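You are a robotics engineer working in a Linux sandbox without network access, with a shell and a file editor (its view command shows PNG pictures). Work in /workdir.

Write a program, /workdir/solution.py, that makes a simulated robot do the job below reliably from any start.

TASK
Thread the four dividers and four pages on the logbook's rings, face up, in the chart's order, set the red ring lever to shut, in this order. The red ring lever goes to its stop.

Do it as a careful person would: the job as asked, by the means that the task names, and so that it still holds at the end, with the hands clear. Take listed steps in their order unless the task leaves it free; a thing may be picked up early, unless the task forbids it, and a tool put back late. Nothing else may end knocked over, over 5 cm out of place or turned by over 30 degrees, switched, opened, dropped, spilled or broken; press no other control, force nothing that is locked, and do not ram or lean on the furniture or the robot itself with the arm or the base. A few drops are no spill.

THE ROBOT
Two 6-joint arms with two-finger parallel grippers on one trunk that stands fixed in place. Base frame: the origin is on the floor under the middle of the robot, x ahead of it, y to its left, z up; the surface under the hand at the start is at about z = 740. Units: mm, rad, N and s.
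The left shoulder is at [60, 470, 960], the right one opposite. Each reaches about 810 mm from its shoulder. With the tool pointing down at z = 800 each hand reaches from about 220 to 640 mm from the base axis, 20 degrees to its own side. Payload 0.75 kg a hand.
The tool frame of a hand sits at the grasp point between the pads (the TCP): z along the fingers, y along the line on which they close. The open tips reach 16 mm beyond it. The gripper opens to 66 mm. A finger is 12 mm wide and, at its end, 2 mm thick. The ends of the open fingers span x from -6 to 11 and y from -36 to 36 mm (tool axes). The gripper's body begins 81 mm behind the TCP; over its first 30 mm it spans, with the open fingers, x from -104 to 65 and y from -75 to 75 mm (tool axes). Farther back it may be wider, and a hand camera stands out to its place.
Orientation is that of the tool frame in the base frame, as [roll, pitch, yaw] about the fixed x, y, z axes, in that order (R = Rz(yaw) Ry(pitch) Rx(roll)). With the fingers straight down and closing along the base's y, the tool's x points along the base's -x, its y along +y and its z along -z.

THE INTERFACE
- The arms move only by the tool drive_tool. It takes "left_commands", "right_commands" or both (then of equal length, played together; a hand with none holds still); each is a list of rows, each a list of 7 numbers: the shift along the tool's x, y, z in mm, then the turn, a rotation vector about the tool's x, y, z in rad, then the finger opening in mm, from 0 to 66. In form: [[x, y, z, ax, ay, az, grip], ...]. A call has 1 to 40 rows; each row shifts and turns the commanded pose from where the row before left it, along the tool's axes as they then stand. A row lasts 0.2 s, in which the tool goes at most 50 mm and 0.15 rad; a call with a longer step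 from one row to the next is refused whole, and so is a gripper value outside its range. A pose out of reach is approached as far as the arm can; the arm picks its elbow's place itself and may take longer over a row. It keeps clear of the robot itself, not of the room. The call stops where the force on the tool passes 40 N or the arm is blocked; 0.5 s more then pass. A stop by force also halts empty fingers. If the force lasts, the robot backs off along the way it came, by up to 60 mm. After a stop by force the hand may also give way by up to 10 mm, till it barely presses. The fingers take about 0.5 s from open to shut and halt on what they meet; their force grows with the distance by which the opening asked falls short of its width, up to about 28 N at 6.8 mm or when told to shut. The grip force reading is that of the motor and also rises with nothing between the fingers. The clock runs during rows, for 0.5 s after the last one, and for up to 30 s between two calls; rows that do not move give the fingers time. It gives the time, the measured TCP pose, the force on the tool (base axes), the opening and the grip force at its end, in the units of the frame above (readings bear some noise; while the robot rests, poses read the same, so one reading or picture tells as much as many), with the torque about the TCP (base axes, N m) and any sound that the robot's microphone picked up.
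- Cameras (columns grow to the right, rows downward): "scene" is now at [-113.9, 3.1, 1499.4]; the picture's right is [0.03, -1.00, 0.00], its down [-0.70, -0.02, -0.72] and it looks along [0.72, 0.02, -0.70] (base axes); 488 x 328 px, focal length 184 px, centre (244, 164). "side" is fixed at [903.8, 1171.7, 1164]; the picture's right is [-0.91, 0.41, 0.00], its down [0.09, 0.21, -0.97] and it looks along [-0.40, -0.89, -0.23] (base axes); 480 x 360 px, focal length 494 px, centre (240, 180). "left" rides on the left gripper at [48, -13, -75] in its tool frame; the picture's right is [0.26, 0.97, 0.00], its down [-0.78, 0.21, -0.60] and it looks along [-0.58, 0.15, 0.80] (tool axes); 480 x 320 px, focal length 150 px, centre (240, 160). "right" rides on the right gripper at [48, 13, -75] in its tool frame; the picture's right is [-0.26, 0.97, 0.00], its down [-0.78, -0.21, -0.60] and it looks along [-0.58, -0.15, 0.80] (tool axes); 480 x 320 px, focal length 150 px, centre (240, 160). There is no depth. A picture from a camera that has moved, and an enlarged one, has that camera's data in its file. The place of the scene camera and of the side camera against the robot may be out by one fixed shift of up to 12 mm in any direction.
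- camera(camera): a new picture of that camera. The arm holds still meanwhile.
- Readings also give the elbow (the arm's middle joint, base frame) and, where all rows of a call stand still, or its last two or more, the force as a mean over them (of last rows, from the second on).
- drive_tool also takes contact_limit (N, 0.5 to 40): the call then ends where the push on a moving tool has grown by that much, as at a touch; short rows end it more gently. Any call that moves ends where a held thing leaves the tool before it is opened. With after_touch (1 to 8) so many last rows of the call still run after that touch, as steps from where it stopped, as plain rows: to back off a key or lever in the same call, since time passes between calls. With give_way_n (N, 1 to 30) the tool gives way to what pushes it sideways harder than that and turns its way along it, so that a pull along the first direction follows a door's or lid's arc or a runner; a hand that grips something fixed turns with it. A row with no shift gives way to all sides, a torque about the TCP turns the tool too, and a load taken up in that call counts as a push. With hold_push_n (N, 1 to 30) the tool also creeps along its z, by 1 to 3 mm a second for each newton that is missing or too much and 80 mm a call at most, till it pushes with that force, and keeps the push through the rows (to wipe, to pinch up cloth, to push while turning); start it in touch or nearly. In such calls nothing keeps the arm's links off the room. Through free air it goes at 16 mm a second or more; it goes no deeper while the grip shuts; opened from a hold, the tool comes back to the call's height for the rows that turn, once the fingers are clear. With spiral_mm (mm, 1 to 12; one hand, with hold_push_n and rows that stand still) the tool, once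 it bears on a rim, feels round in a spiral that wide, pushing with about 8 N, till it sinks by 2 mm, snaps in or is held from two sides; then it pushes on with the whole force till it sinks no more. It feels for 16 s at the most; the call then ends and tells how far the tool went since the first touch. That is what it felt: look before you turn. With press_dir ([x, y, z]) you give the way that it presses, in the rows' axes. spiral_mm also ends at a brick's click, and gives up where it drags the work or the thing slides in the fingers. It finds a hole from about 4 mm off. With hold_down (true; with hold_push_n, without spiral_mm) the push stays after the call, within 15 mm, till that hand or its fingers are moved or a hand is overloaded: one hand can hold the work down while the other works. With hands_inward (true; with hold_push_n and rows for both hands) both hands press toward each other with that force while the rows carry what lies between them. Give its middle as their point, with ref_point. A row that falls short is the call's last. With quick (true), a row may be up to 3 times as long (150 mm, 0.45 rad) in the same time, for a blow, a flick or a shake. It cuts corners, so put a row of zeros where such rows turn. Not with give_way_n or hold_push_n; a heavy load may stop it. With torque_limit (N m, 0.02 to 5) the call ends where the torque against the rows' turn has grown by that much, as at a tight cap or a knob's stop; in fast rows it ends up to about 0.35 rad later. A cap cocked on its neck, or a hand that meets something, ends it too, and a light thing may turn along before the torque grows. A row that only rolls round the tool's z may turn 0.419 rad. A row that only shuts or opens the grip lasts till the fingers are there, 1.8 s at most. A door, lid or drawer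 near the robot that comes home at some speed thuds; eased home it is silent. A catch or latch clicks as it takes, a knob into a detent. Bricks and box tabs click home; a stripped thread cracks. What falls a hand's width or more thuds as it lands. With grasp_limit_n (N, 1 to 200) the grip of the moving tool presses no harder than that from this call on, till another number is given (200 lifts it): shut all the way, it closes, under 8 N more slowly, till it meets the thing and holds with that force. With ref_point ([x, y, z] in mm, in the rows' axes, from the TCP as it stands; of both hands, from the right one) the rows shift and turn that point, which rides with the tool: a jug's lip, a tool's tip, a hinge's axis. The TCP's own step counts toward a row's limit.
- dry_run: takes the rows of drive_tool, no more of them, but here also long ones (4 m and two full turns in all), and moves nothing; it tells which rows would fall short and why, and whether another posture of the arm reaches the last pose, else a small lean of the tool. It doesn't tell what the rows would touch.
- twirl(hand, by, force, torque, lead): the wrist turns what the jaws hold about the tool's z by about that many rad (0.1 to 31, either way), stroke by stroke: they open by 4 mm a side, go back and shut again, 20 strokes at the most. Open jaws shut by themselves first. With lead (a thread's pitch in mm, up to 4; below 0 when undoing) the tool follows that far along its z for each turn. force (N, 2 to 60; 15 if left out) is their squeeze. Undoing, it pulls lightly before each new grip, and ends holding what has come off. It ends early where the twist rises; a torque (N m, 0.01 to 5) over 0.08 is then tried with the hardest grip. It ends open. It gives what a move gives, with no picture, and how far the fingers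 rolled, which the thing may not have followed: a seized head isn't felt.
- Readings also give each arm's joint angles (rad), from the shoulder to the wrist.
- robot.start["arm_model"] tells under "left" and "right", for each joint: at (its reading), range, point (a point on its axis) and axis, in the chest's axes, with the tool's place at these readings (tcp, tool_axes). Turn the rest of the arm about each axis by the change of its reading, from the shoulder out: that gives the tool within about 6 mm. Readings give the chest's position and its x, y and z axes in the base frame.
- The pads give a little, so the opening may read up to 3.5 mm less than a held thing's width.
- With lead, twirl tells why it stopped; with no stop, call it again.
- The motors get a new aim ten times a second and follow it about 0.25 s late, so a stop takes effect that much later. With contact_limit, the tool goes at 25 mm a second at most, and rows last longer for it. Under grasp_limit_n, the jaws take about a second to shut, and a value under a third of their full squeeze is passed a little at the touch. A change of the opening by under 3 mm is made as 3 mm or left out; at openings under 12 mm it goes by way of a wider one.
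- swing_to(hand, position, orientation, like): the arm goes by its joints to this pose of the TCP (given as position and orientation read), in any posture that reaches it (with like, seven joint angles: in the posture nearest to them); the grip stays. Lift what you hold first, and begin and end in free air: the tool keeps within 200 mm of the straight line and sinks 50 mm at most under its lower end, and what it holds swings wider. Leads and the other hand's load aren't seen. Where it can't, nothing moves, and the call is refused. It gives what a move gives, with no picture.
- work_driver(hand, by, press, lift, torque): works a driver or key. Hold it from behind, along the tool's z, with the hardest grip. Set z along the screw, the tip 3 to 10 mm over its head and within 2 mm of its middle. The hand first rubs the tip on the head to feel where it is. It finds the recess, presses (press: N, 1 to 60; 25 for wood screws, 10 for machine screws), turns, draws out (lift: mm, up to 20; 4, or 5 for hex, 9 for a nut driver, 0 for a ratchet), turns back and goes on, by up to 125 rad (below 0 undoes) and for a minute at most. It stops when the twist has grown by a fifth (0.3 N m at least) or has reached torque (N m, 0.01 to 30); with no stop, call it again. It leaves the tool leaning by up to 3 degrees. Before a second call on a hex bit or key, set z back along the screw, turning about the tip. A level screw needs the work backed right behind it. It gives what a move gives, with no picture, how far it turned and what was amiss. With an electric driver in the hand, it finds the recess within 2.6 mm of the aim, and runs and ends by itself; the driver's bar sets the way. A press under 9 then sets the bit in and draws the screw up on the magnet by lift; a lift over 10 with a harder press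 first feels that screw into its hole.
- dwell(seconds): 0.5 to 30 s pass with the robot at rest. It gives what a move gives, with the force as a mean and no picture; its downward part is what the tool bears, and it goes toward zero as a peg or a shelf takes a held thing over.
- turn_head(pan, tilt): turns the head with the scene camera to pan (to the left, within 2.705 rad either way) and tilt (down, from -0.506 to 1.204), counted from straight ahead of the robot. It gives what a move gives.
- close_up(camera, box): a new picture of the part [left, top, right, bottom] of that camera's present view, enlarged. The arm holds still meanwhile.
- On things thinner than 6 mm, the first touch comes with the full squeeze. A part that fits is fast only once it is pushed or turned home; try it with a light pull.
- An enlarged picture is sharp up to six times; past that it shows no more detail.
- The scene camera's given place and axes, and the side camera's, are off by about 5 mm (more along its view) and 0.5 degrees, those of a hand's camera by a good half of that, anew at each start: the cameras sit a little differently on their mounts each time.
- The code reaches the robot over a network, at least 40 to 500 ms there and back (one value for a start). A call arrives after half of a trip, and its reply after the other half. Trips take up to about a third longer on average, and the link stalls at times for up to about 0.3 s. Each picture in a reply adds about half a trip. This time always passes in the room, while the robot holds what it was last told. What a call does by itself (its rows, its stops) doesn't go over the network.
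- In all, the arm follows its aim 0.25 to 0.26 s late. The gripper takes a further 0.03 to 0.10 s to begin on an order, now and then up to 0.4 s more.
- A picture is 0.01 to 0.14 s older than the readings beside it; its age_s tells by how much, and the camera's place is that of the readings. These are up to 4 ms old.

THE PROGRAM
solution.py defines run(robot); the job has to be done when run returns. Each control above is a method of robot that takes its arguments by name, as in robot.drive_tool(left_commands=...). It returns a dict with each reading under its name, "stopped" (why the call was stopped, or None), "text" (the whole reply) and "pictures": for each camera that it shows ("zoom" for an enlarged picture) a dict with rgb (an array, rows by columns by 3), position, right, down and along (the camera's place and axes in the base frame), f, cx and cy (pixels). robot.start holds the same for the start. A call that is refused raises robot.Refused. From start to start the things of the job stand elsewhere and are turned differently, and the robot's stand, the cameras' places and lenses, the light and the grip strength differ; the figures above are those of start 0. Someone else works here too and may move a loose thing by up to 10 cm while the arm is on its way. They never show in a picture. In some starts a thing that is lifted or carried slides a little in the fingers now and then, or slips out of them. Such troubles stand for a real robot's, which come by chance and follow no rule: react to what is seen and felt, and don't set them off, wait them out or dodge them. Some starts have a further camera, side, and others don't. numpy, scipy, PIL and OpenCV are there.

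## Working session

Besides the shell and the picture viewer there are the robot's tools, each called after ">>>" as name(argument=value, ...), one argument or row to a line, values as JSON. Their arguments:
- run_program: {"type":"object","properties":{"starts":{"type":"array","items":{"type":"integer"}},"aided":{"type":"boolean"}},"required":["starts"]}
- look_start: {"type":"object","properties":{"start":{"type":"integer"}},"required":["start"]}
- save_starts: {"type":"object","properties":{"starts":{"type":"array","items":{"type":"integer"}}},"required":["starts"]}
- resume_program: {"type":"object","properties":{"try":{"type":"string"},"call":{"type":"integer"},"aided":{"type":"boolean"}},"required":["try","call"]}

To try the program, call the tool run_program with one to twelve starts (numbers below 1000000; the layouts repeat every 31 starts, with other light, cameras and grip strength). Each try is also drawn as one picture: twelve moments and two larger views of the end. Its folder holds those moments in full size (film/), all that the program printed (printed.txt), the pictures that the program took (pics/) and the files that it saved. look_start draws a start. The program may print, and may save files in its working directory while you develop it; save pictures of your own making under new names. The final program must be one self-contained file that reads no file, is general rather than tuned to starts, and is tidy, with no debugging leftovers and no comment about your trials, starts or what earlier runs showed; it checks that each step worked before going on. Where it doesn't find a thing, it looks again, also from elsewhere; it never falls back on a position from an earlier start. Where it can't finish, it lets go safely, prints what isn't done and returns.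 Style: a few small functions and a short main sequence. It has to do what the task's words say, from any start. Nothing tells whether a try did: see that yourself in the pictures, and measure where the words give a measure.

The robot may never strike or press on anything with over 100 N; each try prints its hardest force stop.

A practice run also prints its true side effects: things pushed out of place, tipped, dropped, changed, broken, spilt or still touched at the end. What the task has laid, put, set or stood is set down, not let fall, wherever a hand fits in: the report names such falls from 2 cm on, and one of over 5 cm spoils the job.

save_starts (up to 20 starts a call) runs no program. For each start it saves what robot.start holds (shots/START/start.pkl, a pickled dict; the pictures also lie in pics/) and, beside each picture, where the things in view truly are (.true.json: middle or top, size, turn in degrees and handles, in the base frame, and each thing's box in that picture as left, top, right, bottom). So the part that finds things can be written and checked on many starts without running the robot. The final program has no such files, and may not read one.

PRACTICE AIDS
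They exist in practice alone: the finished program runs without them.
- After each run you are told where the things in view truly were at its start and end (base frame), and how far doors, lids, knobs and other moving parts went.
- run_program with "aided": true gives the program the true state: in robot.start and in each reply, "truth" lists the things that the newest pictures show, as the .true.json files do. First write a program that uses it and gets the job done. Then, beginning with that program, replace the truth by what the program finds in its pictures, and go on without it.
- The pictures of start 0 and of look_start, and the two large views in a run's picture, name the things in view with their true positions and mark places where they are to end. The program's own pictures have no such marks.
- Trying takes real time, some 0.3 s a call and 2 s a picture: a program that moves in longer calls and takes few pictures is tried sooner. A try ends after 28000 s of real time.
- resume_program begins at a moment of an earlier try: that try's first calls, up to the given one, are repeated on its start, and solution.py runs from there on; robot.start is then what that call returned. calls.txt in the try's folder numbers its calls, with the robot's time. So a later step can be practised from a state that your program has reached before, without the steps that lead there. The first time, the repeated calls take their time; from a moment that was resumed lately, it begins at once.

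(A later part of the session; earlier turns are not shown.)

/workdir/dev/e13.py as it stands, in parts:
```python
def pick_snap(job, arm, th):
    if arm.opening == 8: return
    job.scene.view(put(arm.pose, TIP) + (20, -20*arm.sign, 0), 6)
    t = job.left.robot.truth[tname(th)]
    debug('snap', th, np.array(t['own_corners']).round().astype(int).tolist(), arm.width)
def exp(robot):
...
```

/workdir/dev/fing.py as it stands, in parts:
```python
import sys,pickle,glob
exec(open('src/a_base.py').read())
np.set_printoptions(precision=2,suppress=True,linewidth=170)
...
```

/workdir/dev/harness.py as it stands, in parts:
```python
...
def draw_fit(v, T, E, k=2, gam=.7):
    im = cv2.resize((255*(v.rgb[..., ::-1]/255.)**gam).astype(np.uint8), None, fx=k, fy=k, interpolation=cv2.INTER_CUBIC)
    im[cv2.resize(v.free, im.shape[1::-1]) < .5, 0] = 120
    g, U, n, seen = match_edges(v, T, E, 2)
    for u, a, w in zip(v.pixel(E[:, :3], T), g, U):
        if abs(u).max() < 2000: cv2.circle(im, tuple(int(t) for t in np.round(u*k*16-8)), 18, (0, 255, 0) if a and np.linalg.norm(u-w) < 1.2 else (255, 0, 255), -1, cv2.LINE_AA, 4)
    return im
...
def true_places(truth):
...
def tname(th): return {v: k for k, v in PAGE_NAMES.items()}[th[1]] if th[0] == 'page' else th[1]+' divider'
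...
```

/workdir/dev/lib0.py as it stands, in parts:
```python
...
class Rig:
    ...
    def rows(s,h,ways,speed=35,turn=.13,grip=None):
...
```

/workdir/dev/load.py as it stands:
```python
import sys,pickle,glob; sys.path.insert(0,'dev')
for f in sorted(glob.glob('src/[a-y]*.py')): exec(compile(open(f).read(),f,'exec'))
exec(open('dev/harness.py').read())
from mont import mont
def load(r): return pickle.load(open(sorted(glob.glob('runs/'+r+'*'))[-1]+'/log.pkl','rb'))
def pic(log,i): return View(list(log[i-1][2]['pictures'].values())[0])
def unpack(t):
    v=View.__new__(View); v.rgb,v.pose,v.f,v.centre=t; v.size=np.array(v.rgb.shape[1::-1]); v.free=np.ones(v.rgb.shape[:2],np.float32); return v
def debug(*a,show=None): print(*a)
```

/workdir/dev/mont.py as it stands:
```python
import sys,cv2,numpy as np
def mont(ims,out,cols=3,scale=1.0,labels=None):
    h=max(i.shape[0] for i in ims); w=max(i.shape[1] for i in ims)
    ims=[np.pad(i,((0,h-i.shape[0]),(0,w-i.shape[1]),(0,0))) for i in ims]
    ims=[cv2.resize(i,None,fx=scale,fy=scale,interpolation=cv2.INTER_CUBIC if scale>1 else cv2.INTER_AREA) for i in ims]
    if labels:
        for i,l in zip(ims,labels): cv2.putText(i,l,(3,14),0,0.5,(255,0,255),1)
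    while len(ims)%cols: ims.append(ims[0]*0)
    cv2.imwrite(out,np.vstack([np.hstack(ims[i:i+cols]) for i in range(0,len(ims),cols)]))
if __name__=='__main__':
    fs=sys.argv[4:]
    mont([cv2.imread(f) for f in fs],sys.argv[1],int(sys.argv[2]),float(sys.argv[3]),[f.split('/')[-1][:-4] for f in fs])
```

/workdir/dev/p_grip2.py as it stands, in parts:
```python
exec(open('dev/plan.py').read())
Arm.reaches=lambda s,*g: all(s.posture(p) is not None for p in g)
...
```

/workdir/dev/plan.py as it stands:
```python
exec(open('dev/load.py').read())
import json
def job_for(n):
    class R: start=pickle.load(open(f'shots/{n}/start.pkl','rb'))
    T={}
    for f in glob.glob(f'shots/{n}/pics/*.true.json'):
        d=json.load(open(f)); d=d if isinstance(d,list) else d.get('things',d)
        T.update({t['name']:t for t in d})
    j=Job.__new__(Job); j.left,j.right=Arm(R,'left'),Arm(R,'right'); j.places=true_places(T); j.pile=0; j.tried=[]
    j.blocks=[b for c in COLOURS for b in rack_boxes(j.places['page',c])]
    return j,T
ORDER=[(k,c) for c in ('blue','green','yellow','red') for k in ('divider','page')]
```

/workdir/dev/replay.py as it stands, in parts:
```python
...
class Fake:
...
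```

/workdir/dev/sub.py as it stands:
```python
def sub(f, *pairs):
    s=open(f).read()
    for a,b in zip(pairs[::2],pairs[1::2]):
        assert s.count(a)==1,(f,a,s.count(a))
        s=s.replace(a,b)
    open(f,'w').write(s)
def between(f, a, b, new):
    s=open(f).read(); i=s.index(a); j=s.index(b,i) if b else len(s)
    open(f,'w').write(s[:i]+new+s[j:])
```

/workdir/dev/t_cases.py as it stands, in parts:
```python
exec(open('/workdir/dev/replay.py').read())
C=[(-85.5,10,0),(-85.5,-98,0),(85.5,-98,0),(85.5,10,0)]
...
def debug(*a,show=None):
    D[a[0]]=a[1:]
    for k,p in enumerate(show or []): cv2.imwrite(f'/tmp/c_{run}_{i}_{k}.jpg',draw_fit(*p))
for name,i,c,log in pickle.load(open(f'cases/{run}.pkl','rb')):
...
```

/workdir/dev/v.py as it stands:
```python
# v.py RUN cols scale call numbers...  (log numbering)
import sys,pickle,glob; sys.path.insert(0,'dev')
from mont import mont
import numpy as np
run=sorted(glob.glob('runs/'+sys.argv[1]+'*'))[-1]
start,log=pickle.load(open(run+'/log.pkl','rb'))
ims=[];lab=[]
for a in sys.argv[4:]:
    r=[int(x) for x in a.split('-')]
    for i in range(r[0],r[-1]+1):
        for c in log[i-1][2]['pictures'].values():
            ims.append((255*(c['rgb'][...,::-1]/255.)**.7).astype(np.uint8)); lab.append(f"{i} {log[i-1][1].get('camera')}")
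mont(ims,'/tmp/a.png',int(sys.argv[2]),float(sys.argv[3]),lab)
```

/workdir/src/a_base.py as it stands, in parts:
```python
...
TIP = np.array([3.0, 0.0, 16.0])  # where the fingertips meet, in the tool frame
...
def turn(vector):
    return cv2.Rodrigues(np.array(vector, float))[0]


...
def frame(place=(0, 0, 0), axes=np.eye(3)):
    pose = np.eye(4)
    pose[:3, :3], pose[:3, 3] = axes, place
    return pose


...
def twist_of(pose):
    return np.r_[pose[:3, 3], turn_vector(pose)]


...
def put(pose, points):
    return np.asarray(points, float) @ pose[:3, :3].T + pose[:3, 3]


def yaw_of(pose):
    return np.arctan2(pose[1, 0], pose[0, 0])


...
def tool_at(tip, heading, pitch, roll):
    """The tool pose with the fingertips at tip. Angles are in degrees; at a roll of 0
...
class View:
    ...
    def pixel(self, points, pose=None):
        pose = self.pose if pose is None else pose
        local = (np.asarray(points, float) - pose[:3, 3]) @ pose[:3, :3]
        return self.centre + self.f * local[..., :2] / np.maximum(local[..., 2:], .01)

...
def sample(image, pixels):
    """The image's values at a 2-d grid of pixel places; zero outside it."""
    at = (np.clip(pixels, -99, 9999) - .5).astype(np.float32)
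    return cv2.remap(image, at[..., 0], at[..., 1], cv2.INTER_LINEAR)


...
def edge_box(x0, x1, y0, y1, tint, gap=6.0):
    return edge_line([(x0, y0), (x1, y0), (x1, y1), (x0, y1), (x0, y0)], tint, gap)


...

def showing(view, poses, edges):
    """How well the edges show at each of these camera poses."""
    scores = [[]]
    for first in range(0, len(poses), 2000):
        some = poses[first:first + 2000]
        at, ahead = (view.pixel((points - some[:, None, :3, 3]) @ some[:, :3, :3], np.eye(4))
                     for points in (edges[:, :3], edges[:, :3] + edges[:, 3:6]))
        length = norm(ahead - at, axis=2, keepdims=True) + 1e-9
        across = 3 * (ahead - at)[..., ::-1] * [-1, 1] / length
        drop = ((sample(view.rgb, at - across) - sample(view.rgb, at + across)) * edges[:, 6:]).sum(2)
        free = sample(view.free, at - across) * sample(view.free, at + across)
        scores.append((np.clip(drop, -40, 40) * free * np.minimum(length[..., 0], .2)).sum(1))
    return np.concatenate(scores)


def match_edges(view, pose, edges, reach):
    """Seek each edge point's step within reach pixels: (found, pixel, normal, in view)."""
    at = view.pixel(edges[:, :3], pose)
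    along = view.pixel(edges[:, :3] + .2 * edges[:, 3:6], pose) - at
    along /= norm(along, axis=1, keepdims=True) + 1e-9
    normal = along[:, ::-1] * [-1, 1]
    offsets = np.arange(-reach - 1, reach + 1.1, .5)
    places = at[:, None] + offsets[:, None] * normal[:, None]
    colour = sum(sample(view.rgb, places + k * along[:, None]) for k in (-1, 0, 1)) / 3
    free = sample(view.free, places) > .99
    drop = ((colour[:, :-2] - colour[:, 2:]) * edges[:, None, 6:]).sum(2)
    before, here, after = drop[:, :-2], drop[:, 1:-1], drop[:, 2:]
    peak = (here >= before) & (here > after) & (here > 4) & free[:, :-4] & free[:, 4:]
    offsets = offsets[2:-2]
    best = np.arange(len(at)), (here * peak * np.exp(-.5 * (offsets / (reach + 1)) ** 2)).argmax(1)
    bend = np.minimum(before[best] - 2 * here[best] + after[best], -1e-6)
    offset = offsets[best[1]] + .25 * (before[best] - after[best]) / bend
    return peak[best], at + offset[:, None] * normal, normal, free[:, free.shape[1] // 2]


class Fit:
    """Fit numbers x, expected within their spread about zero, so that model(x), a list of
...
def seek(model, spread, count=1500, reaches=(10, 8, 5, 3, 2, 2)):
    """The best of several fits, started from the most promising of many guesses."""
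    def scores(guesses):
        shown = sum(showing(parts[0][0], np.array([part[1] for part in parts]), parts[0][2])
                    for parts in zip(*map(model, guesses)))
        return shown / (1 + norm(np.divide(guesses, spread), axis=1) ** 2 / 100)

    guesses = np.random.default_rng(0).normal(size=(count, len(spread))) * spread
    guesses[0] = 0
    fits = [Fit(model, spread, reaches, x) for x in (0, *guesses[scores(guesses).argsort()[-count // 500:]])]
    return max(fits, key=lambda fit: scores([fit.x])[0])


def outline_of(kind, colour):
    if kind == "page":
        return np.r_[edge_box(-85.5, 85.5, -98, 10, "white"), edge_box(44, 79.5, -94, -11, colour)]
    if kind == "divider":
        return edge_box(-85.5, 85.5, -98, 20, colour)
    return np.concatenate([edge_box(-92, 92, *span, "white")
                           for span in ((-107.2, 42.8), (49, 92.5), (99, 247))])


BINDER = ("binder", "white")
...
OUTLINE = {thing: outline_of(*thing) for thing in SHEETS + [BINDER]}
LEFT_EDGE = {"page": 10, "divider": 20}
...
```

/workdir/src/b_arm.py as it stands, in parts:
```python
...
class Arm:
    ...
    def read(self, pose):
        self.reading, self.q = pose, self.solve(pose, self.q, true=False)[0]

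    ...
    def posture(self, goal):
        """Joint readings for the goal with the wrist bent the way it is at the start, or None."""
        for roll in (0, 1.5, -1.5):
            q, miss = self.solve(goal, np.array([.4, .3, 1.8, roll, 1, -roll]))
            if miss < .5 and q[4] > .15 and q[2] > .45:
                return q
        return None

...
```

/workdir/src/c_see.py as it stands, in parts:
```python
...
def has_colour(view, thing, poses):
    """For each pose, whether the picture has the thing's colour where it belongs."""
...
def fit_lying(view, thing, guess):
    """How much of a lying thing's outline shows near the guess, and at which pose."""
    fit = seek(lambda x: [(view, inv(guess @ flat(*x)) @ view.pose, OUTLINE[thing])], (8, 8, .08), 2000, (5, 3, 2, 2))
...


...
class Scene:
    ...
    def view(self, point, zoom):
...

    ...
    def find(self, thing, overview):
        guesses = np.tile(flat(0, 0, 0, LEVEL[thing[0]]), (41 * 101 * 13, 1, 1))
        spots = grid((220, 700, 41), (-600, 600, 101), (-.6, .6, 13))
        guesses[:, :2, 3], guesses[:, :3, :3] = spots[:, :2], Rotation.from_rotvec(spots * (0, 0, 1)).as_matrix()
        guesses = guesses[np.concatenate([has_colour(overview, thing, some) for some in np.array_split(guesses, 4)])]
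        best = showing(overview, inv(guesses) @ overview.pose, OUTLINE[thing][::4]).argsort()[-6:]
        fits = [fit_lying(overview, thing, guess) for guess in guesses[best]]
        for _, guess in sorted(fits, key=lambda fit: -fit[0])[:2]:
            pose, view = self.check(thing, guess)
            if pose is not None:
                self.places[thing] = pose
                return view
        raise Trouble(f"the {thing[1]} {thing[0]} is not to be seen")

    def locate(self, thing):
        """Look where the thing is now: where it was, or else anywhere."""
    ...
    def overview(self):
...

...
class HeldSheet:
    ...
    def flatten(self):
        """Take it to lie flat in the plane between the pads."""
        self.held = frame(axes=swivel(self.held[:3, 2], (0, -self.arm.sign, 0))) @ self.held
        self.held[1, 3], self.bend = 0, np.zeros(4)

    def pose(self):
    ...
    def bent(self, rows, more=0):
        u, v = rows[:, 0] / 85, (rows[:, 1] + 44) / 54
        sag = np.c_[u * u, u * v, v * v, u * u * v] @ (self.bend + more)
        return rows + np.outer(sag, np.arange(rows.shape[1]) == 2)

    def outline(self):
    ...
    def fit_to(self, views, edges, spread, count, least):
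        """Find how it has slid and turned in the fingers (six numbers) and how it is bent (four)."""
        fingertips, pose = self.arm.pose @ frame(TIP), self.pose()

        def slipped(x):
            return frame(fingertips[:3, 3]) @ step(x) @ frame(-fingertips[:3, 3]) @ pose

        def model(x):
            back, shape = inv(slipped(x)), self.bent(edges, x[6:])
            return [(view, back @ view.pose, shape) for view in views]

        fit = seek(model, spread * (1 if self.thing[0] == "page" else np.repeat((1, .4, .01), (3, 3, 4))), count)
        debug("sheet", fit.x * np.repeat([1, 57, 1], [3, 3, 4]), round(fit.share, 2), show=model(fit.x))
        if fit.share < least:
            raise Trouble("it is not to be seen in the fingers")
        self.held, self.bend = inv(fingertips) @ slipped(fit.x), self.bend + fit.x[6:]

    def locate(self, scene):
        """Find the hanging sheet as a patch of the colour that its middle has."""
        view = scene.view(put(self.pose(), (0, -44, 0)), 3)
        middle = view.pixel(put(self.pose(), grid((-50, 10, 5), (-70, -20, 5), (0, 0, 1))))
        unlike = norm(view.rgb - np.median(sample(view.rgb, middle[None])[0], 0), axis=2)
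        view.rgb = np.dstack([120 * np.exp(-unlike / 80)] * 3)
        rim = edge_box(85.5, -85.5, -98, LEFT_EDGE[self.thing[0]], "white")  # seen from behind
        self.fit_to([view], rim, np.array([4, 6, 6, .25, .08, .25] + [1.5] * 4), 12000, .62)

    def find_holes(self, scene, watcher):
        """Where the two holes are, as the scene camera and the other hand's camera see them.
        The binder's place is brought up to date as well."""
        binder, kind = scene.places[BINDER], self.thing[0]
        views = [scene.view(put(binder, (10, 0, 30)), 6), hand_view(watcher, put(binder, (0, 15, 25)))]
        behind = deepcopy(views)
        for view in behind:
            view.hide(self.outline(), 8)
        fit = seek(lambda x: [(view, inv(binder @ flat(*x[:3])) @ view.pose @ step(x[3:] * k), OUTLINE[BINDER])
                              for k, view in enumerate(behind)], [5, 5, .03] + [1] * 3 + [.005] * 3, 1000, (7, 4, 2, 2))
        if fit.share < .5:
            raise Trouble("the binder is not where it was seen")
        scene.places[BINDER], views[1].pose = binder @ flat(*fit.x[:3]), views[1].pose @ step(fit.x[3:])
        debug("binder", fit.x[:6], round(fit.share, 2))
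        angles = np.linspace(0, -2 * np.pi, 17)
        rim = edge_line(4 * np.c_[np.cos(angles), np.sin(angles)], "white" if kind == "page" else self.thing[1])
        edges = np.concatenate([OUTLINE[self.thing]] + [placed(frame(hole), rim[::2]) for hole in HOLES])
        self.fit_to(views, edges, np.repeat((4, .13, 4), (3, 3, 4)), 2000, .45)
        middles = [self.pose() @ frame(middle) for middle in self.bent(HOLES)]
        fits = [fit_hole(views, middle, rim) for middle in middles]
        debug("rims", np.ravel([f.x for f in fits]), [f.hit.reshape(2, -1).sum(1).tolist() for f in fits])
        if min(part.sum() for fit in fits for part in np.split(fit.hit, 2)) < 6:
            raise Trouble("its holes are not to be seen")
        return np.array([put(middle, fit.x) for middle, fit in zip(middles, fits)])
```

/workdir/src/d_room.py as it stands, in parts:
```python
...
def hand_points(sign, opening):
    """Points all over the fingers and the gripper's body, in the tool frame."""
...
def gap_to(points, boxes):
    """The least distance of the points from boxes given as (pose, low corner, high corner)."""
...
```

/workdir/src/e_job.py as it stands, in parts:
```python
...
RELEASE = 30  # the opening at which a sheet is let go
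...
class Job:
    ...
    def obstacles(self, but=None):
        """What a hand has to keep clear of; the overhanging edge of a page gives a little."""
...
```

View /tmp/m.jpg

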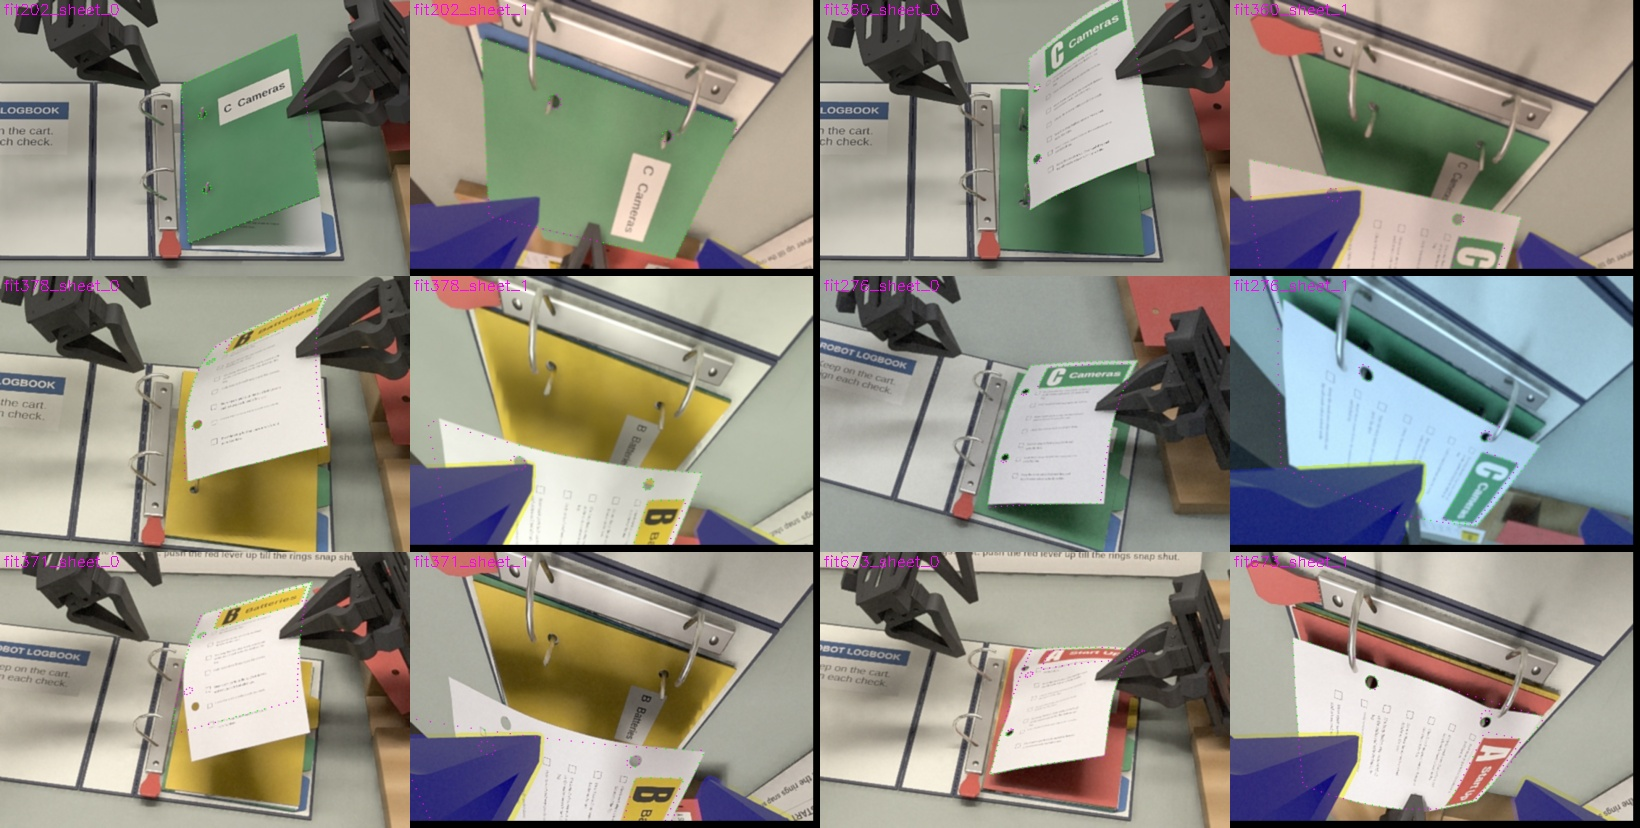

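```bash
cd /workdir && cat > dev/p_lay2.py <<'E'
exec(open('dev/plan.py').read())
def debug(*a,**k): pass
pts=np.concatenate(hand_points(-1,RELEASE))
for n in range(31):
    j,T=job_for(n); B=j.places[BINDER]; boxes=[b for b in j.obstacles() if gap_to([put(B,(0,-150,0))],[b])<250]; out=[]
    for x,top in ((0,58),(0,70),(-22,64),(-62,64)):
        for z,h,p in product(range(13,60,5),(90,70,50),range(30,top+1,4)):
            poses=[B@tool_at(t,h,p,0)@frame((0,15,s)) for t,s in (((x,-98,z+4),6),((x,-112,z),0))]
            if all(gap_to(put(P,pts),boxes)>8 and j.right.posture(P) is not None for P in poses[::-1]): break
        out.append(f'{z}/{h}/{p}')
    print(n,B[:2,3].round(),round(np.degrees(yaw_of(B))),*out)
E
python3 dev/p_lay2.py; python3 dev/v.py 031_start43 4 .8 8-11
```

```text
0 [457. -76.] 0 38/90/58 28/90/70 33/90/62 13/70/42
1 [462. -41.] -7 13/90/46 13/90/46 13/90/46 13/90/42
2 [461. -36.] -4 13/70/46 13/70/46 13/90/42 13/90/42
3 [509. -32.] 2 33/90/58 23/90/70 28/90/62 13/70/46
4 [445. -40.] -10 13/90/46 13/90/46 13/90/46 13/90/42
5 [454. -31.] -7 13/90/58 13/90/58 13/90/42 13/90/42
6 [443. -34.] -11 13/90/42 13/90/42 13/90/42 13/90/42
7 [476. -51.] -5 13/50/58 13/50/58 13/90/50 13/90/50
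8 [477. -43.] 6 38/90/54 28/90/70 13/50/50 13/90/50
9 [448. -55.] -3 18/70/50 13/70/62 13/90/54 13/90/54
10 [ 419. -150.] -1 13/90/50 13/90/50 13/90/50 13/90/50
11 [460. -31.] -5 13/70/42 13/70/42 13/90/42 13/90/42
12 [517. -43.] 0 38/90/54 28/90/70 33/90/62 13/70/50
13 [ 484. -103.] 1 43/90/58 38/90/70 13/50/58 13/90/54
14 [464. -39.] -10 18/70/46 13/50/62 13/90/46 13/90/42
15 [457. -92.] -3 38/90/54 28/90/70 13/50/46 13/90/46
16 [515. -31.] 1 28/90/58 18/90/70 28/90/58 13/70/42
17 [439. -79.] 2 33/90/58 23/90/70 28/90/62 13/90/58
18 [497. -39.] 11 33/90/58 23/90/70 33/90/62 13/70/62
19 [497. -35.] -9 33/90/58 23/90/70 13/50/58 13/90/42
20 [ 441. -152.] -4 13/90/54 13/90/54 13/90/54 13/90/50
21 [421. -86.] 9 13/90/58 13/90/58 13/90/46 13/90/50
22 [506. -31.] 5 33/90/58 23/90/70 33/90/62 13/50/46
23 [490. -56.] -2 48/90/46 43/90/62 13/50/62 13/90/54
24 [442. -37.] 15 23/50/34 18/90/70 13/70/46 13/90/54
25 [448. -40.] 5 13/50/46 13/50/46 13/70/46 13/90/50
26 [519. -38.] -17 13/50/58 13/50/58 13/70/42 13/90/42
27 [439. -95.] -5 38/90/54 28/90/66 13/50/46 13/90/46
28 [449. -29.] 5 28/90/58 18/90/66 13/50/42 13/90/42
29 [ 428. -148.] -3 13/90/50 13/90/50 13/90/50 13/90/50
30 [443. -43.] -3 13/70/50 13/90/70 13/90/46 13/90/46
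```

View /tmp/a.png

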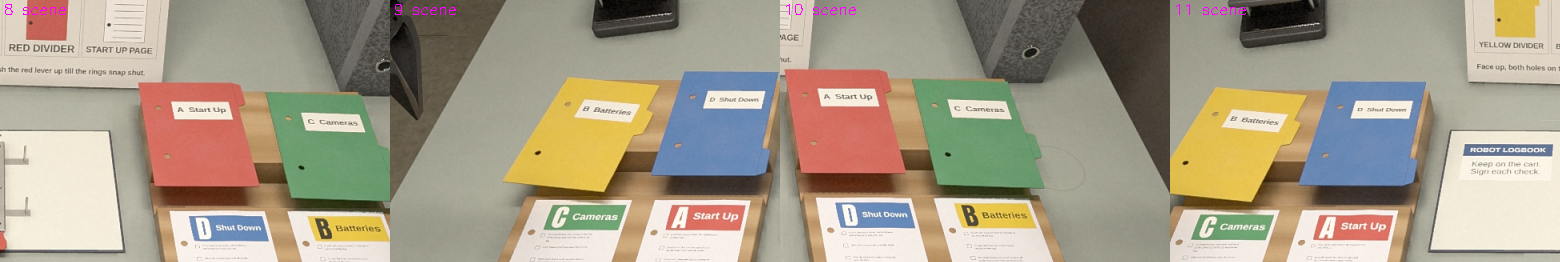

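```bash
cd /workdir && time (for s in 17 27 20 43 13 15 22 37; do echo 031_start$s; done | xargs -P2 -n1 python3 dev/replay.py 2>&1 | grep -v "^trying\|^Stopped\|^All" | head -20)
```

```text
Still running in the background as job /tmp/bash_jobs.1000/899cbc169eb0 (pid 6471).
```

```bash
cd /workdir && cat /tmp/bash_jobs.1000/899cbc169eb0/stdout; cat > dev/shapes.py <<'E'
# true corner heights of held pages in the flat (pad-plane) frame at each find_holes
exec(open('/workdir/dev/replay.py').read())
for f in sorted(glob.glob('cases/'+sys.argv[1]+'*.pkl')):
    last=None; out=[]
    for name,i,c,log in pickle.load(open(f,'rb')):
        s=c[0]
        if name=='locate': last=None; continue
        if s.thing[0]!='page': continue
        if last is None: k=0; held=frame(axes=turn([-.28,0,0]))@s.held
        last=i; k+=1
        T=[t for t in log[0][2]['truth'] if t['name']==tname(s.thing)]
        if T and k in (1,2):
            z=put(inv(s.arm.pose@frame(TIP)@held),T[0]['own_corners'])[:,2]
            out.append((f'| {i}{s.thing[1][0]} ' if k==1 else '> ')+','.join(f'{v:.0f}' for v in z))
    print(f[15:-4],*out)
E
python3 dev/shapes.py 031 | cut -c1-460
```

```text
031_start17 47 529 529
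031_start27 48 550 550
diverged 381 close_up drive_tool
031_start20 38 381 499
031_start43 79 842 842
031_start13 55 560 560
031_start15 52 549 549
031_start22 54 566 566
031_start37 48 534 534
13 | 115b -24,7,9,-14 > -22,7,9,-13 | 259g -11,8,9,-25 > -10,7,8,-26 | 382y -34,3,6,-8 > -34,2,7,-6 | 511r -32,5,7,-6 > -35,3,5,-6
15 | 120b -40,7,0,-15 > -36,8,-2,-19 | 246g -16,0,-0,-39 > -15,1,-1,-38 | 364y -39,-3,-1,-14 > -39,-6,-4,-16 | 494r -23,0,2,-28 > -23,-1,1,-28
17 | 117b -16,6,3,-28 > -16,6,3,-28 | 358g -15,3,2,-31 | 396g -15,3,2,-31 | 434g -15,2,2,-31 | 472g -22,2,3,-26 | 510g -26,2,4,-22
20 | 114b -41,-3,0,-14 > -45,-7,-1,-14 | 262g -38,-0,0,-14 > -35,-0,-1,-14 | 313g -38,-0,-1,-14 > -36,-0,-1,-14 | 369g -38,0,0,-14 > -35,0,-1,-14
22 | 114b -37,-1,1,-16 > -35,-1,-1,-18 | 256g -17,2,1,-32 > -17,1,-0,-33 | 376y -38,-2,0,-14 > -37,-3,-2,-15 | 512r -21,0,1,-30 > -22,-1,1,-30
27 | 113b -24,6,4,-19 > -24,5,3,-18 | 250g -14,3,3,-30 > -13,3,2,-30 | 376y -11,-5,-22,-42 | 415y -38,-2,1,-11 | 454y -37,-1,1,-12 | 492y -36,-1,1,-12 | 531y -36,-1,1,-11
37 | 113b -26,3,5,-18 > -27,3,5,-18 | 242g -26,4,5,-20 > -28,3,4,-21 | 360y -36,-0,1,-11 > -37,-1,3,-9 | 484r -35,1,1,-12 > -35,1,1,-10
43 | 116b -35,0,0,-17 > -34,-2,-1,-18 | 243g -28,2,2,-24 > -27,1,-0,-25 | 369y -38,-31,-16,-20 | 408y -41,-4,-2,-14 | 447y -42,-5,-3,-15 | 486y -42,-5,-3,-15 > -42,-8,-4,-16 | 650r -42,-7,-4,-15 > -45,-9,-5,-16 | 709r -38,-23,-18,-24 | 747r -39,-21,-18,-24 | 786r -38,-21,-17,-24 | 823r -45,-26,-12,-18
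```

```bash
cd /workdir && cat > dev/t_shape.py <<'E'
exec(open('/workdir/dev/replay.py').read())
C=np.array([(-85.5,10,0),(-85.5,-98,0),(85.5,-98,0),(85.5,10,0)])
def debug(*a,show=None):
    D[a[0]]=a[1:]
    for k,p in enumerate(show or []): cv2.imwrite(f'/tmp/c_{run}_{i}_{k}.jpg',draw_fit(*p))
for run in sys.argv[1:]:
  out=[]; prev=None; t0=time.time()
  for name,i,c,log in pickle.load(open(f'cases/031_start{run}.pkl','rb')):
    s=c[0]
    if name=='locate': prev=None; k=0; continue
    if s.thing[0]!='page': continue
    k+=1
    if k>2: continue
    if prev: s.held,s.bend=prev.held,prev.bend
    else: held=s.held; s.flatten(); s.held=held
    prev=s
    R=Fake(None,log); D={}
    for o in (s.arm,)+c[1:]: o.robot=R
    T=[t for t in log[0][2]['truth'] if t['name']==tname(s.thing)]
    try: s.find_holes(*c[1:])
    except Trouble as e: pass
    e=put(s.pose(),s.bent(C))-T[0]['own_corners']
    out.append((i,k,D['sheet'][1],e,D.get('rims')))
  off=np.median([o[3].mean(0) for o in out],0)
  print(run,f'{(time.time()-t0)/len(out):.1f}s',*[('| %d '%i if k==1 else '> ')+f'{sh*100:.0f}/{norm(e-off,axis=1).max():.0f}'+(f'/{abs(r[0]).max():.1f}/{np.min(r[1])}' if r and k>1 else '') for i,k,sh,e,r in out])
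E
cat > dev/ts.sh <<'E'
python3 dev/t_shape.py 43 20 > /tmp/1 & python3 dev/t_shape.py 27 15 22 > /tmp/2; wait; cat /tmp/1 /tmp/2
E
sh dev/ts.sh
python3 - <<'E'
exec(open('dev/sub.py').read())
sub('src/c_see.py','''        u, v = rows[:, 0] / 85, (rows[:, 1] + 44) / 54
        sag = np.c_[u * u, u * v, v * v, u * u * v] @ (self.bend + more)
        return rows + np.outer(sag, np.arange(rows.shape[1]) == 2)
''','''        """The rows with their points moved as the sheet is bent: they sag, and draw in a little."""
        out = rows[:, :2] + (0, 44)
        u, v = (out / (85, 54)).T
        sag = np.c_[u * u, u * v, v * v, u * u * v, u ** 3] @ (self.bend + more)
        inward = .67 * sag ** 2 / (out ** 2).sum(1)
        return np.c_[rows[:, :2] - out * inward[:, None], sag, rows[:, 3:]]
''','np.zeros(4)','np.zeros(5)','(1, .4, .01), (3, 3, 4)','(1, .4, .01), (3, 3, 5)','[1.5] * 4','[1.5] * 5','(4, .13, 4), (3, 3, 4)','(4, .13, 4), (3, 3, 5)','bent (four)','bent (five)')
E
sh dev/ts.sh
```

```text
43 0.7s | 116 81/2 > 80/2/1.1/14 | 243 89/1 > 90/1/0.4/14 | 369 55/47 | 408 80/2 | 447 79/2 | 486 82/3 > 78/2/0.5/15 | 650 77/2 > 77/2/0.5/15 | 709 40/28 | 747 63/44 | 786 54/37 | 823 65/53
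20 0.7s | 114 76/3 > 73/5/0.8/9 | 262 83/2 > 76/1/0.8/10 | 313 82/2 > 78/1/0.9/10 | 369 82/2 > 70/3/1.5/9
27 0.7s | 113 89/3 > 82/2/0.6/12 | 250 89/2 > 87/2/0.8/13 | 376 73/7 | 415 80/2 | 454 82/2 | 492 86/2 | 531 83/2
15 0.6s | 120 79/9 > 79/9/0.8/15 | 246 87/2 > 84/2/0.8/12 | 364 84/3 > 79/4/0.7/13 | 494 89/2 > 84/1/1.4/15
22 0.7s | 114 86/2 > 84/2/1.2/16 | 256 93/3 > 92/2/0.7/16 | 376 88/2 > 85/3/0.7/16 | 512 92/3 > 92/2/0.8/16Traceback (most recent call last):
  File "/workdir/dev/t_shape.py", line 20, in <module>
    try: s.find_holes(*c[1:])
         ~~~~~~~~~~~~^^^^^^^^
  File "src/c_see.py", line 265, in find_holes
    self.fit_to(views, edges, np.repeat((4, .13, 4), (3, 3, 5)), 2000, .45)
    ~~~~~~~~~~~^^^^^^^^^^^^^^^^^^^^^^^^^^^^^^^^^^^^^^^^^^^^^^^^^^^^^^^^^^^^
  File "src/c_see.py", line 234, in fit_to
    debug("sheet", fit.x * np.repeat([1, 57, 1], [3, 3, 4]), round(fit.share, 2), show=model(fit.x))
                   ~~~~~~^~~~~~~~~~~~~~~~~~~~~~~~~~~~~~~~~~
ValueError: operands could not be broadcast together with shapes (11,) (10,) 
Traceback (most recent call last):
  File "/workdir/dev/t_shape.py", line 20, in <module>
    try: s.find_holes(*c[1:])
         ~~~~~~~~~~~~^^^^^^^^
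  File "src/c_see.py", line 265, in find_holes
    self.fit_to(views, edges, np.repeat((4, .13, 4), (3, 3, 5)), 2000, .45)
    ~~~~~~~~~~~^^^^^^^^^^^^^^^^^^^^^^^^^^^^^^^^^^^^^^^^^^^^^^^^^^^^^^^^^^^^
  File "src/c_see.py", line 234, in fit_to
    debug("sheet", fit.x * np.repeat([1, 57, 1], [3, 3, 4]), round(fit.share, 2), show=model(fit.x))
                   ~~~~~~^~~~~~~~~~~~~~~~~~~~~~~~~~~~~~~~~~
ValueError: operands could not be broadcast together with shapes (11,) (10,) 
```

```bash
cd /workdir && python3 - <<'E'
exec(open('dev/sub.py').read())
sub('src/c_see.py','[3, 3, 4])','[3, 3, 5])')
E
sh dev/ts.sh; python3 - <<'E'
exec(open('dev/sub.py').read())
between('src/a_base.py','def showing(','def match_edges','''def showing(view, poses, edges):
    """How well the edges show at each of these camera poses."""
    at, ahead = (view.pixel((points - poses[:, None, :3, 3]) @ poses[:, :3, :3], np.eye(4))
                 for points in (edges[..., :3], edges[..., :3] + edges[..., 3:6]))
    length = norm(ahead - at, axis=2, keepdims=True) + 1e-9
    across = 3 * (ahead - at)[..., ::-1] * [-1, 1] / length
    drop = ((sample(view.rgb, at - across) - sample(view.rgb, at + across)) * edges[..., 6:]).sum(2)
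    free = sample(view.free, at - across) * sample(view.free, at + across)
    return (np.clip(drop, -40, 40) * free * np.minimum(length[..., 0], .2)).sum(1)


''')
between('src/a_base.py','''    def scores(guesses):''','''def outline_of''','''    def scores(guesses):
        shown = 0
        for parts in zip(*map(model, guesses)):
            views, poses, edges = zip(*parts)
            shown += showing(views[0], np.array(poses), edges[0] if edges[0] is edges[1] else np.array(edges))
        return shown / (1 + norm(np.divide(guesses, spread), axis=1) ** 2 / 100)

    guesses = np.random.default_rng(0).normal(size=(count, len(spread))) * spread
    fits = [Fit(model, spread, reaches, x) for x in (0, *guesses[scores(guesses).argsort()[-count // 500:]])]
    return fits[scores([fit.x for fit in fits]).argmax()]


''')
sub('src/c_see.py','''        guesses = guesses[np.concatenate([has_colour(overview, thing, some) for some in np.array_split(guesses, 4)])]
        best = showing(overview, inv(guesses) @ overview.pose, OUTLINE[thing][::4]).argsort()[-6:]
        fits = [fit_lying(overview, thing, guess) for guess in guesses[best]]
''','''        batches = [some[has_colour(overview, thing, some)] for some in np.array_split(guesses, 20)]
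        scores = [showing(overview, inv(some) @ overview.pose, OUTLINE[thing][::4]) if len(some) else [] for some in batches]
        best = np.concatenate(batches)[np.concatenate(scores).argsort()[-6:]]
        fits = [fit_lying(overview, thing, guess) for guess in best]
''')
E
sh dev/ts.sh
```

```text
43 0.8s | 116 85/1 > 84/1/0.7/13 | 243 90/1 > 92/1/0.4/14 | 369 61/46 | 408 88/1 | 447 88/1 | 486 88/1 > 88/1/0.4/15 | 650 87/2 > 91/2/0.4/15 | 709 64/47 | 747 53/37 | 786 64/46 | 823 53/5
20 0.8s | 114 81/1 > 81/1/1.1/8 | 262 84/1 > 82/1/0.8/9 | 313 85/2 > 86/1/0.9/10 | 369 86/1 > 68/3/1.1/8
27 0.8s | 113 87/3 > 85/3/0.6/11 | 250 88/2 > 86/2/0.8/14 | 376 68/3 | 415 89/1 | 454 92/1 | 492 90/1 | 531 92/1
15 0.8s | 120 87/8 > 84/10/0.7/14 | 246 87/2 > 82/2/1.0/12 | 364 91/2 > 87/2/0.8/13 | 494 92/2 > 90/2/0.4/14
22 0.8s | 114 86/1 > 87/1/0.7/16 | 256 92/3 > 92/1/0.6/16 | 376 91/1 > 92/2/0.6/16 | 512 93/3 > 93/2/0.2/16
43 0.8s | 116 85/1 > 85/1/0.7/13 | 243 90/1 > 92/1/0.4/14 | 369 61/43 | 408 88/1 | 447 88/1 | 486 88/1 > 89/1/0.4/15 | 650 87/2 > 91/2/0.4/15 | 709 54/38 | 747 57/3 | 786 64/46 | 823 38/32
20 0.8s | 114 81/1 > 81/1/0.9/9 | 262 84/1 > 82/1/0.8/9 | 313 85/2 > 86/1/0.9/10 | 369 86/1 > 67/3/1.1/9
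27 0.7s | 113 87/3 > 86/3/0.6/11 | 250 88/2 > 86/2/0.9/13 | 376 74/3 | 415 89/1 | 454 92/1 | 492 90/1 | 531 92/1
15 0.8s | 120 87/8 > 84/11/0.6/12 | 246 86/2 > 83/2/1.0/12 | 364 91/2 > 89/2/0.8/13 | 494 92/2 > 90/2/0.3/16
22 0.7s | 114 86/1 > 88/1/0.7/16 | 256 91/3 > 92/1/0.6/16 | 376 91/1 > 93/2/0.6/16 | 512 93/3 > 93/2/0.2/16
```

```bash
cd /workdir && cat > dev/t_first.py <<'E'
exec(open('/workdir/dev/replay.py').read())
C=np.array([(-85.5,10,0),(-85.5,-98,0),(85.5,-98,0),(85.5,10,0)])
def debug(*a,show=None):
    D[a[0]]=a[1:]
    for k,p in enumerate(show or []): cv2.imwrite(f'/tmp/c_{run}_{i}_{k}.jpg',draw_fit(*p))
for run in sys.argv[1:]:
  for name,i,c,log in pickle.load(open(f'cases/031_start{run}.pkl','rb')):
    s=c[0]
    if name=='locate': k=0; continue
    k+=1
    if s.thing[0]!='page' or k>1: continue
    held=s.held; s.flatten(); flat0=s.pose(); s.held=held
    T=[t for t in log[0][2]['truth'] if t['name']==tname(s.thing)]
    z=put(inv(flat0),T[0]['own_corners'])[:,2]
    if z[1]+z[2]<-25: s.held=frame(axes=turn([-.2,0,0]))@held; s.bend[0]=(z[1]+z[2])/2
    for rep in range(2):
        R=Fake(None,log); D={}
        for o in (s.arm,)+c[1:]: o.robot=R
        try: s.find_holes(*c[1:])
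        except Trouble as e: pass
    e=put(s.pose(),s.bent(C))-T[0]['own_corners']
    G=frame((0,-78,0))
    print(run,i,D['sheet'][1],norm(e-e.mean(0),axis=1).max().round(),twist_of(inv(flat0@G)@s.pose()@G)*[1,1,1,57,57,57],s.bend)
E
python3 dev/t_first.py 43 20 13 > /tmp/1 & python3 dev/t_first.py 27 15 22 > /tmp/2; wait; cat /tmp/1 /tmp/2 | tr -s ' '
```

```text
43 116 0.85 1.0 [ -8.9 1. 2.1 -14.3 -4.6 0.4] [-1.7 4.9 -4.2 -0.4 -1.8]
43 243 0.9 1.0 [ -6.5 1.2 2.9 -15.5 -0.7 -0. ] [-0.3 1.2 -4.4 0.7 0.2]
43 369 0.69 5.0 [-8.7 1.3 -1.4 -1.2 -4.1 0.2] [-21.5 2.2 -1.2 -2.7 1.6]
43 408 0.88 1.0 [-10.7 0.3 0.2 -11.8 -5.2 0.5] [-5.1 6.7 -2.9 -1.4 0. ]
43 447 0.88 1.0 [ -8.2 0.8 -1.1 -11.4 -5.5 0.6] [-5. 6.7 -2.9 -1.8 -0.4]
43 486 0.86 1.0 [-10.6 1. -0.4 -11.8 -5.3 0.5] [-5.1 6.7 -3.1 -1.4 -0.1]
43 650 0.88 1.0 [ -7.5 -0.3 -1.2 -10.5 -4.8 0.5] [-5.9 6.8 -3.2 -1.8 1.1]
43 709 0.68 5.0 [-11.3 -0.1 -0.4 -3.5 -4.9 -0.7] [-20.3 3.2 -1.2 -4. -2.7]
43 747 0.67 4.0 [-7.7 0.5 -2. -3. -5.9 -0.6] [-18.9 3.7 -1.5 -4.8 -4.5]
43 786 0.69 5.0 [-8.8 0.7 -0.9 -3.3 -5.3 -1. ] [-19.4 3.6 -1.6 -4.4 -3.6]
43 823 0.65 4.0 [-10.4 -0.8 -5.3 -0.9 -10.4 0.5] [-17.1 4.5 -2.1 -6.2 -5.5]
20 114 0.81 1.0 [ -6.3 -0.4 1.5 -12.4 -6.2 0.4] [-4.9 6.5 -3.3 -1.9 -1.2]
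20 262 0.86 2.0 [ -6.9 0.1 1.8 -13.5 -5.3 0.6] [-2.9 6.5 -3.9 -0.8 -0.7]
20 313 0.87 2.0 [-10.3 1.2 2.1 -13.3 -4.6 0.4] [-3.2 6.8 -4.2 -0.8 -0.4]
20 369 0.86 2.0 [ -9.1 0.6 2.5 -13.4 -4.7 0.3] [-2.9 6.7 -4.3 -0.9 -0.7]
13 115 0.91 1.0 [ -5.1 0.8 2.4 -14.8 -2.7 0. ] [-0.3 1.9 -4.5 0.7 -0.9]
13 259 0.94 1.0 [ -2.7 0.3 2.4 -14.3 2.7 0. ] [-0.5 -4.1 -4. 0.2 0.4]
13 382 0.84 1.0 [ -6. 0.4 0.4 -12.2 -5.4 0.5] [-4.1 6.5 -2.9 -1.4 -0.6]
13 511 0.86 1.0 [ -6.2 -0.3 1.6 -12.6 -5. 0.6] [-3.9 6.5 -3.1 -0.8 -0.3]
27 113 0.87 3.0 [ -3.6 1.6 2.6 -13.6 -2. 0.3] [ 0.5 0.5 -4.8 0.1 -0.9]
27 250 0.88 1.0 [ -1.3 1.3 2.7 -13.7 2.8 -0.2] [-0.5 -4.5 -4. -0.2 0. ]
27 376 0.76 3.0 [ 0.2 0.9 -1.6 -4.6 10.8 -1.2] [-15.9 -3.5 -1.1 -3. 2.8]
27 415 0.89 1.0 [ -5.5 1. -1.2 -10.4 -6.2 0.9] [-3.7 6.4 -3.3 -2.5 -1.4]
27 454 0.92 1.0 [ -3.9 0.8 -1. -10.4 -5.7 1. ] [-3.1 6.1 -3.2 -2.3 -1.5]
27 492 0.91 1.0 [ -4.2 1.1 0.1 -11.7 -4.8 0.6] [-3.8 6.3 -3.1 -1.2 -0.2]
27 531 0.92 1.0 [ -4.9 0.7 -0.1 -11.3 -5.1 0.9] [-3.5 6.2 -3.1 -1.7 -0.7]
15 120 0.86 6.0 [ -5.7 -0.2 1.5 -12.4 -5.9 0.4] [-3. 6.9 -4. -2.9 -1.6]
15 246 0.87 1.0 [ 8.2 0.5 3.5 -15.3 4.8 -0.6] [-2.9 -6.3 -3.5 0.5 1.2]
15 364 0.9 2.0 [ -5.9 -0.9 1.3 -11.7 -5.1 0.2] [-4. 6.6 -3.4 -1.8 -0.4]
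15 494 0.92 2.0 [ -3. -0.4 3.8 -14.7 1.7 -0.3] [-2.1 -2.6 -4.6 0.7 2.6]
22 114 0.86 1.0 [ -6.1 0.5 2.6 -14.2 -5.4 0.2] [-1.8 5. -3.9 -0.3 -1.8]
22 256 0.92 2.0 [ -4.2 0.4 3.2 -14.2 2.5 -0.3] [-0.4 -4.3 -3.8 -0.1 0.4]
22 376 0.91 1.0 [ -7.1 -0.3 2.5 -12.7 -5.1 0.4] [-3.7 6.4 -3.2 -0.7 -0.7]
22 512 0.94 2.0 [ -5.4 0.4 2.8 -14.4 1.6 -0.4] [-0.9 -3. -4. -0.3 1.6]
```

```bash
cd /workdir && cat > dev/t_loc2.py <<'E'
exec(open('/workdir/dev/replay.py').read())
C=np.array([(-85.5,10,0),(-85.5,-98,0),(85.5,-98,0),(85.5,10,0)])
def debug(*a,show=None):
    D[a[0]]=a[1:]
    for k,p in enumerate(show or []): cv2.imwrite(f'/tmp/c_{run}_{i}_{k}.jpg',draw_fit(*p))
for run in sys.argv[1:]:
  E=[];B={'page':[],'divider':[]};S=[];off=None
  for name,i,c,log in pickle.load(open(f'cases/031_start{run}.pkl','rb')):
    s=c[0]
    if name!='locate': continue
    if off is None:
        st,lg=load(f'031_start{run}'); P=true_places({t['name']:t for t in lg[6][2]['truth']}); del lg
        off=np.mean([(c[1].places[th]-P[th])[:3,3] for th in P if th[0]=='page'],0)
    s.bend=np.r_[s.bend,0]
    R=Fake(None,log); D={}
    for o in (s.arm,)+c[1:]: o.robot=R
    try: s.locate(*c[1:])
    except Trouble as e: print(i,'TROUBLE'); continue
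    S.append(D['sheet'][1]); B[s.thing[0]].append(inv(s.held)[2,3])
    T=[t for t in log[0][2]['truth'] if t['name']==tname(s.thing)]
    if T and s.thing[0]=='page': E.append((put(s.pose(),s.bent(C))-T[0]['own_corners']-off).mean(0))
  print(run,'share',np.min(S),np.median(S),'off plane',*[f'{np.mean(b):.1f}±{np.std(b):.1f}' for b in B.values()],'err',np.mean(E,0),np.std(E,0))
E
cat > dev/tl.sh <<'E'
python3 dev/t_loc2.py 43 20 > /tmp/1 & python3 dev/t_loc2.py 27 15 22 > /tmp/2; wait; cat /tmp/1 /tmp/2
E
sh dev/tl.sh; python3 - <<'E'
exec(open('dev/sub.py').read())
sub('src/c_see.py','edge_box(85.5, -85.5, -98, LEFT_EDGE[self.thing[0]], "white")','edge_box(85, -85, -97.5, LEFT_EDGE[self.thing[0]] - .5, "white")','[4, 6, 6, .25, .08, .25]','[1, 6, 6, .25, .08, .25]')
E
sh dev/tl.sh
```

```text
43 share 0.88 0.92 off plane -7.4±1.1 -7.9±1.1 err [ 7.5 -0.2 -8.4] [1.1 0.2 1.8]
20 share 0.89 0.93 off plane -6.0±0.9 -8.8±0.4 err [ 6.5 -0.5 -5.6] [1.1 0.2 2.2]
27 share 0.89 0.93 off plane -3.7±1.3 -4.3±1.2 err [ 3.9 -0.3 -2.7] [1.2 0.2 3. ]
15 share 0.79 0.9 off plane -1.4±2.3 -3.8±1.2 err [ 2.3 -0.1  2.5] [1.9 0.2 6.5]
22 share 0.87 0.905 off plane -4.6±1.0 -6.7±1.0 err [ 4.9 -0.5 -3.1] [1.5 0.2 2.7]
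43 share 0.82 0.92 off plane -0.9±0.5 -1.9±2.2 err [ 2.5  0.  -2.5] [1.6 0.2 1.7]
20 share 0.9 0.93 off plane -0.7±0.1 -1.1±0.2 err [ 2.1 -0.3 -0.4] [0.8 0.2 1.5]
27 share 0.89 0.93 off plane -0.2±0.5 -0.3±0.3 err [ 0.4 -0.2  0.6] [0.8 0.2 1.4]
15 share 0.81 0.9 off plane 1.0±1.4 -0.1±0.4 err [-0.9  0.1  5.9] [1.7 0.2 6.6]
22 share 0.88 0.91 off plane -0.7±0.3 -0.9±0.3 err [ 1.2 -0.3  0.9] [0.9 0.2 1.2]
```

```bash
cd /workdir && python3 - <<'E'
exec(open('/workdir/dev/replay.py').read())
L=[i for name,i,c,log in pickle.load(open(f'cases/031_start15.pkl','rb')) if name=='locate' and c[0].thing[0]=='page']
print(L)
mont([cv2.imread(f'/tmp/c_15_{i}_0.jpg')[150:520,280:700] for i in L],'/tmp/a.png',3,1.1,list(map(str,L)))
E
```

```text
[95, 106, 232, 339, 350, 481]
```

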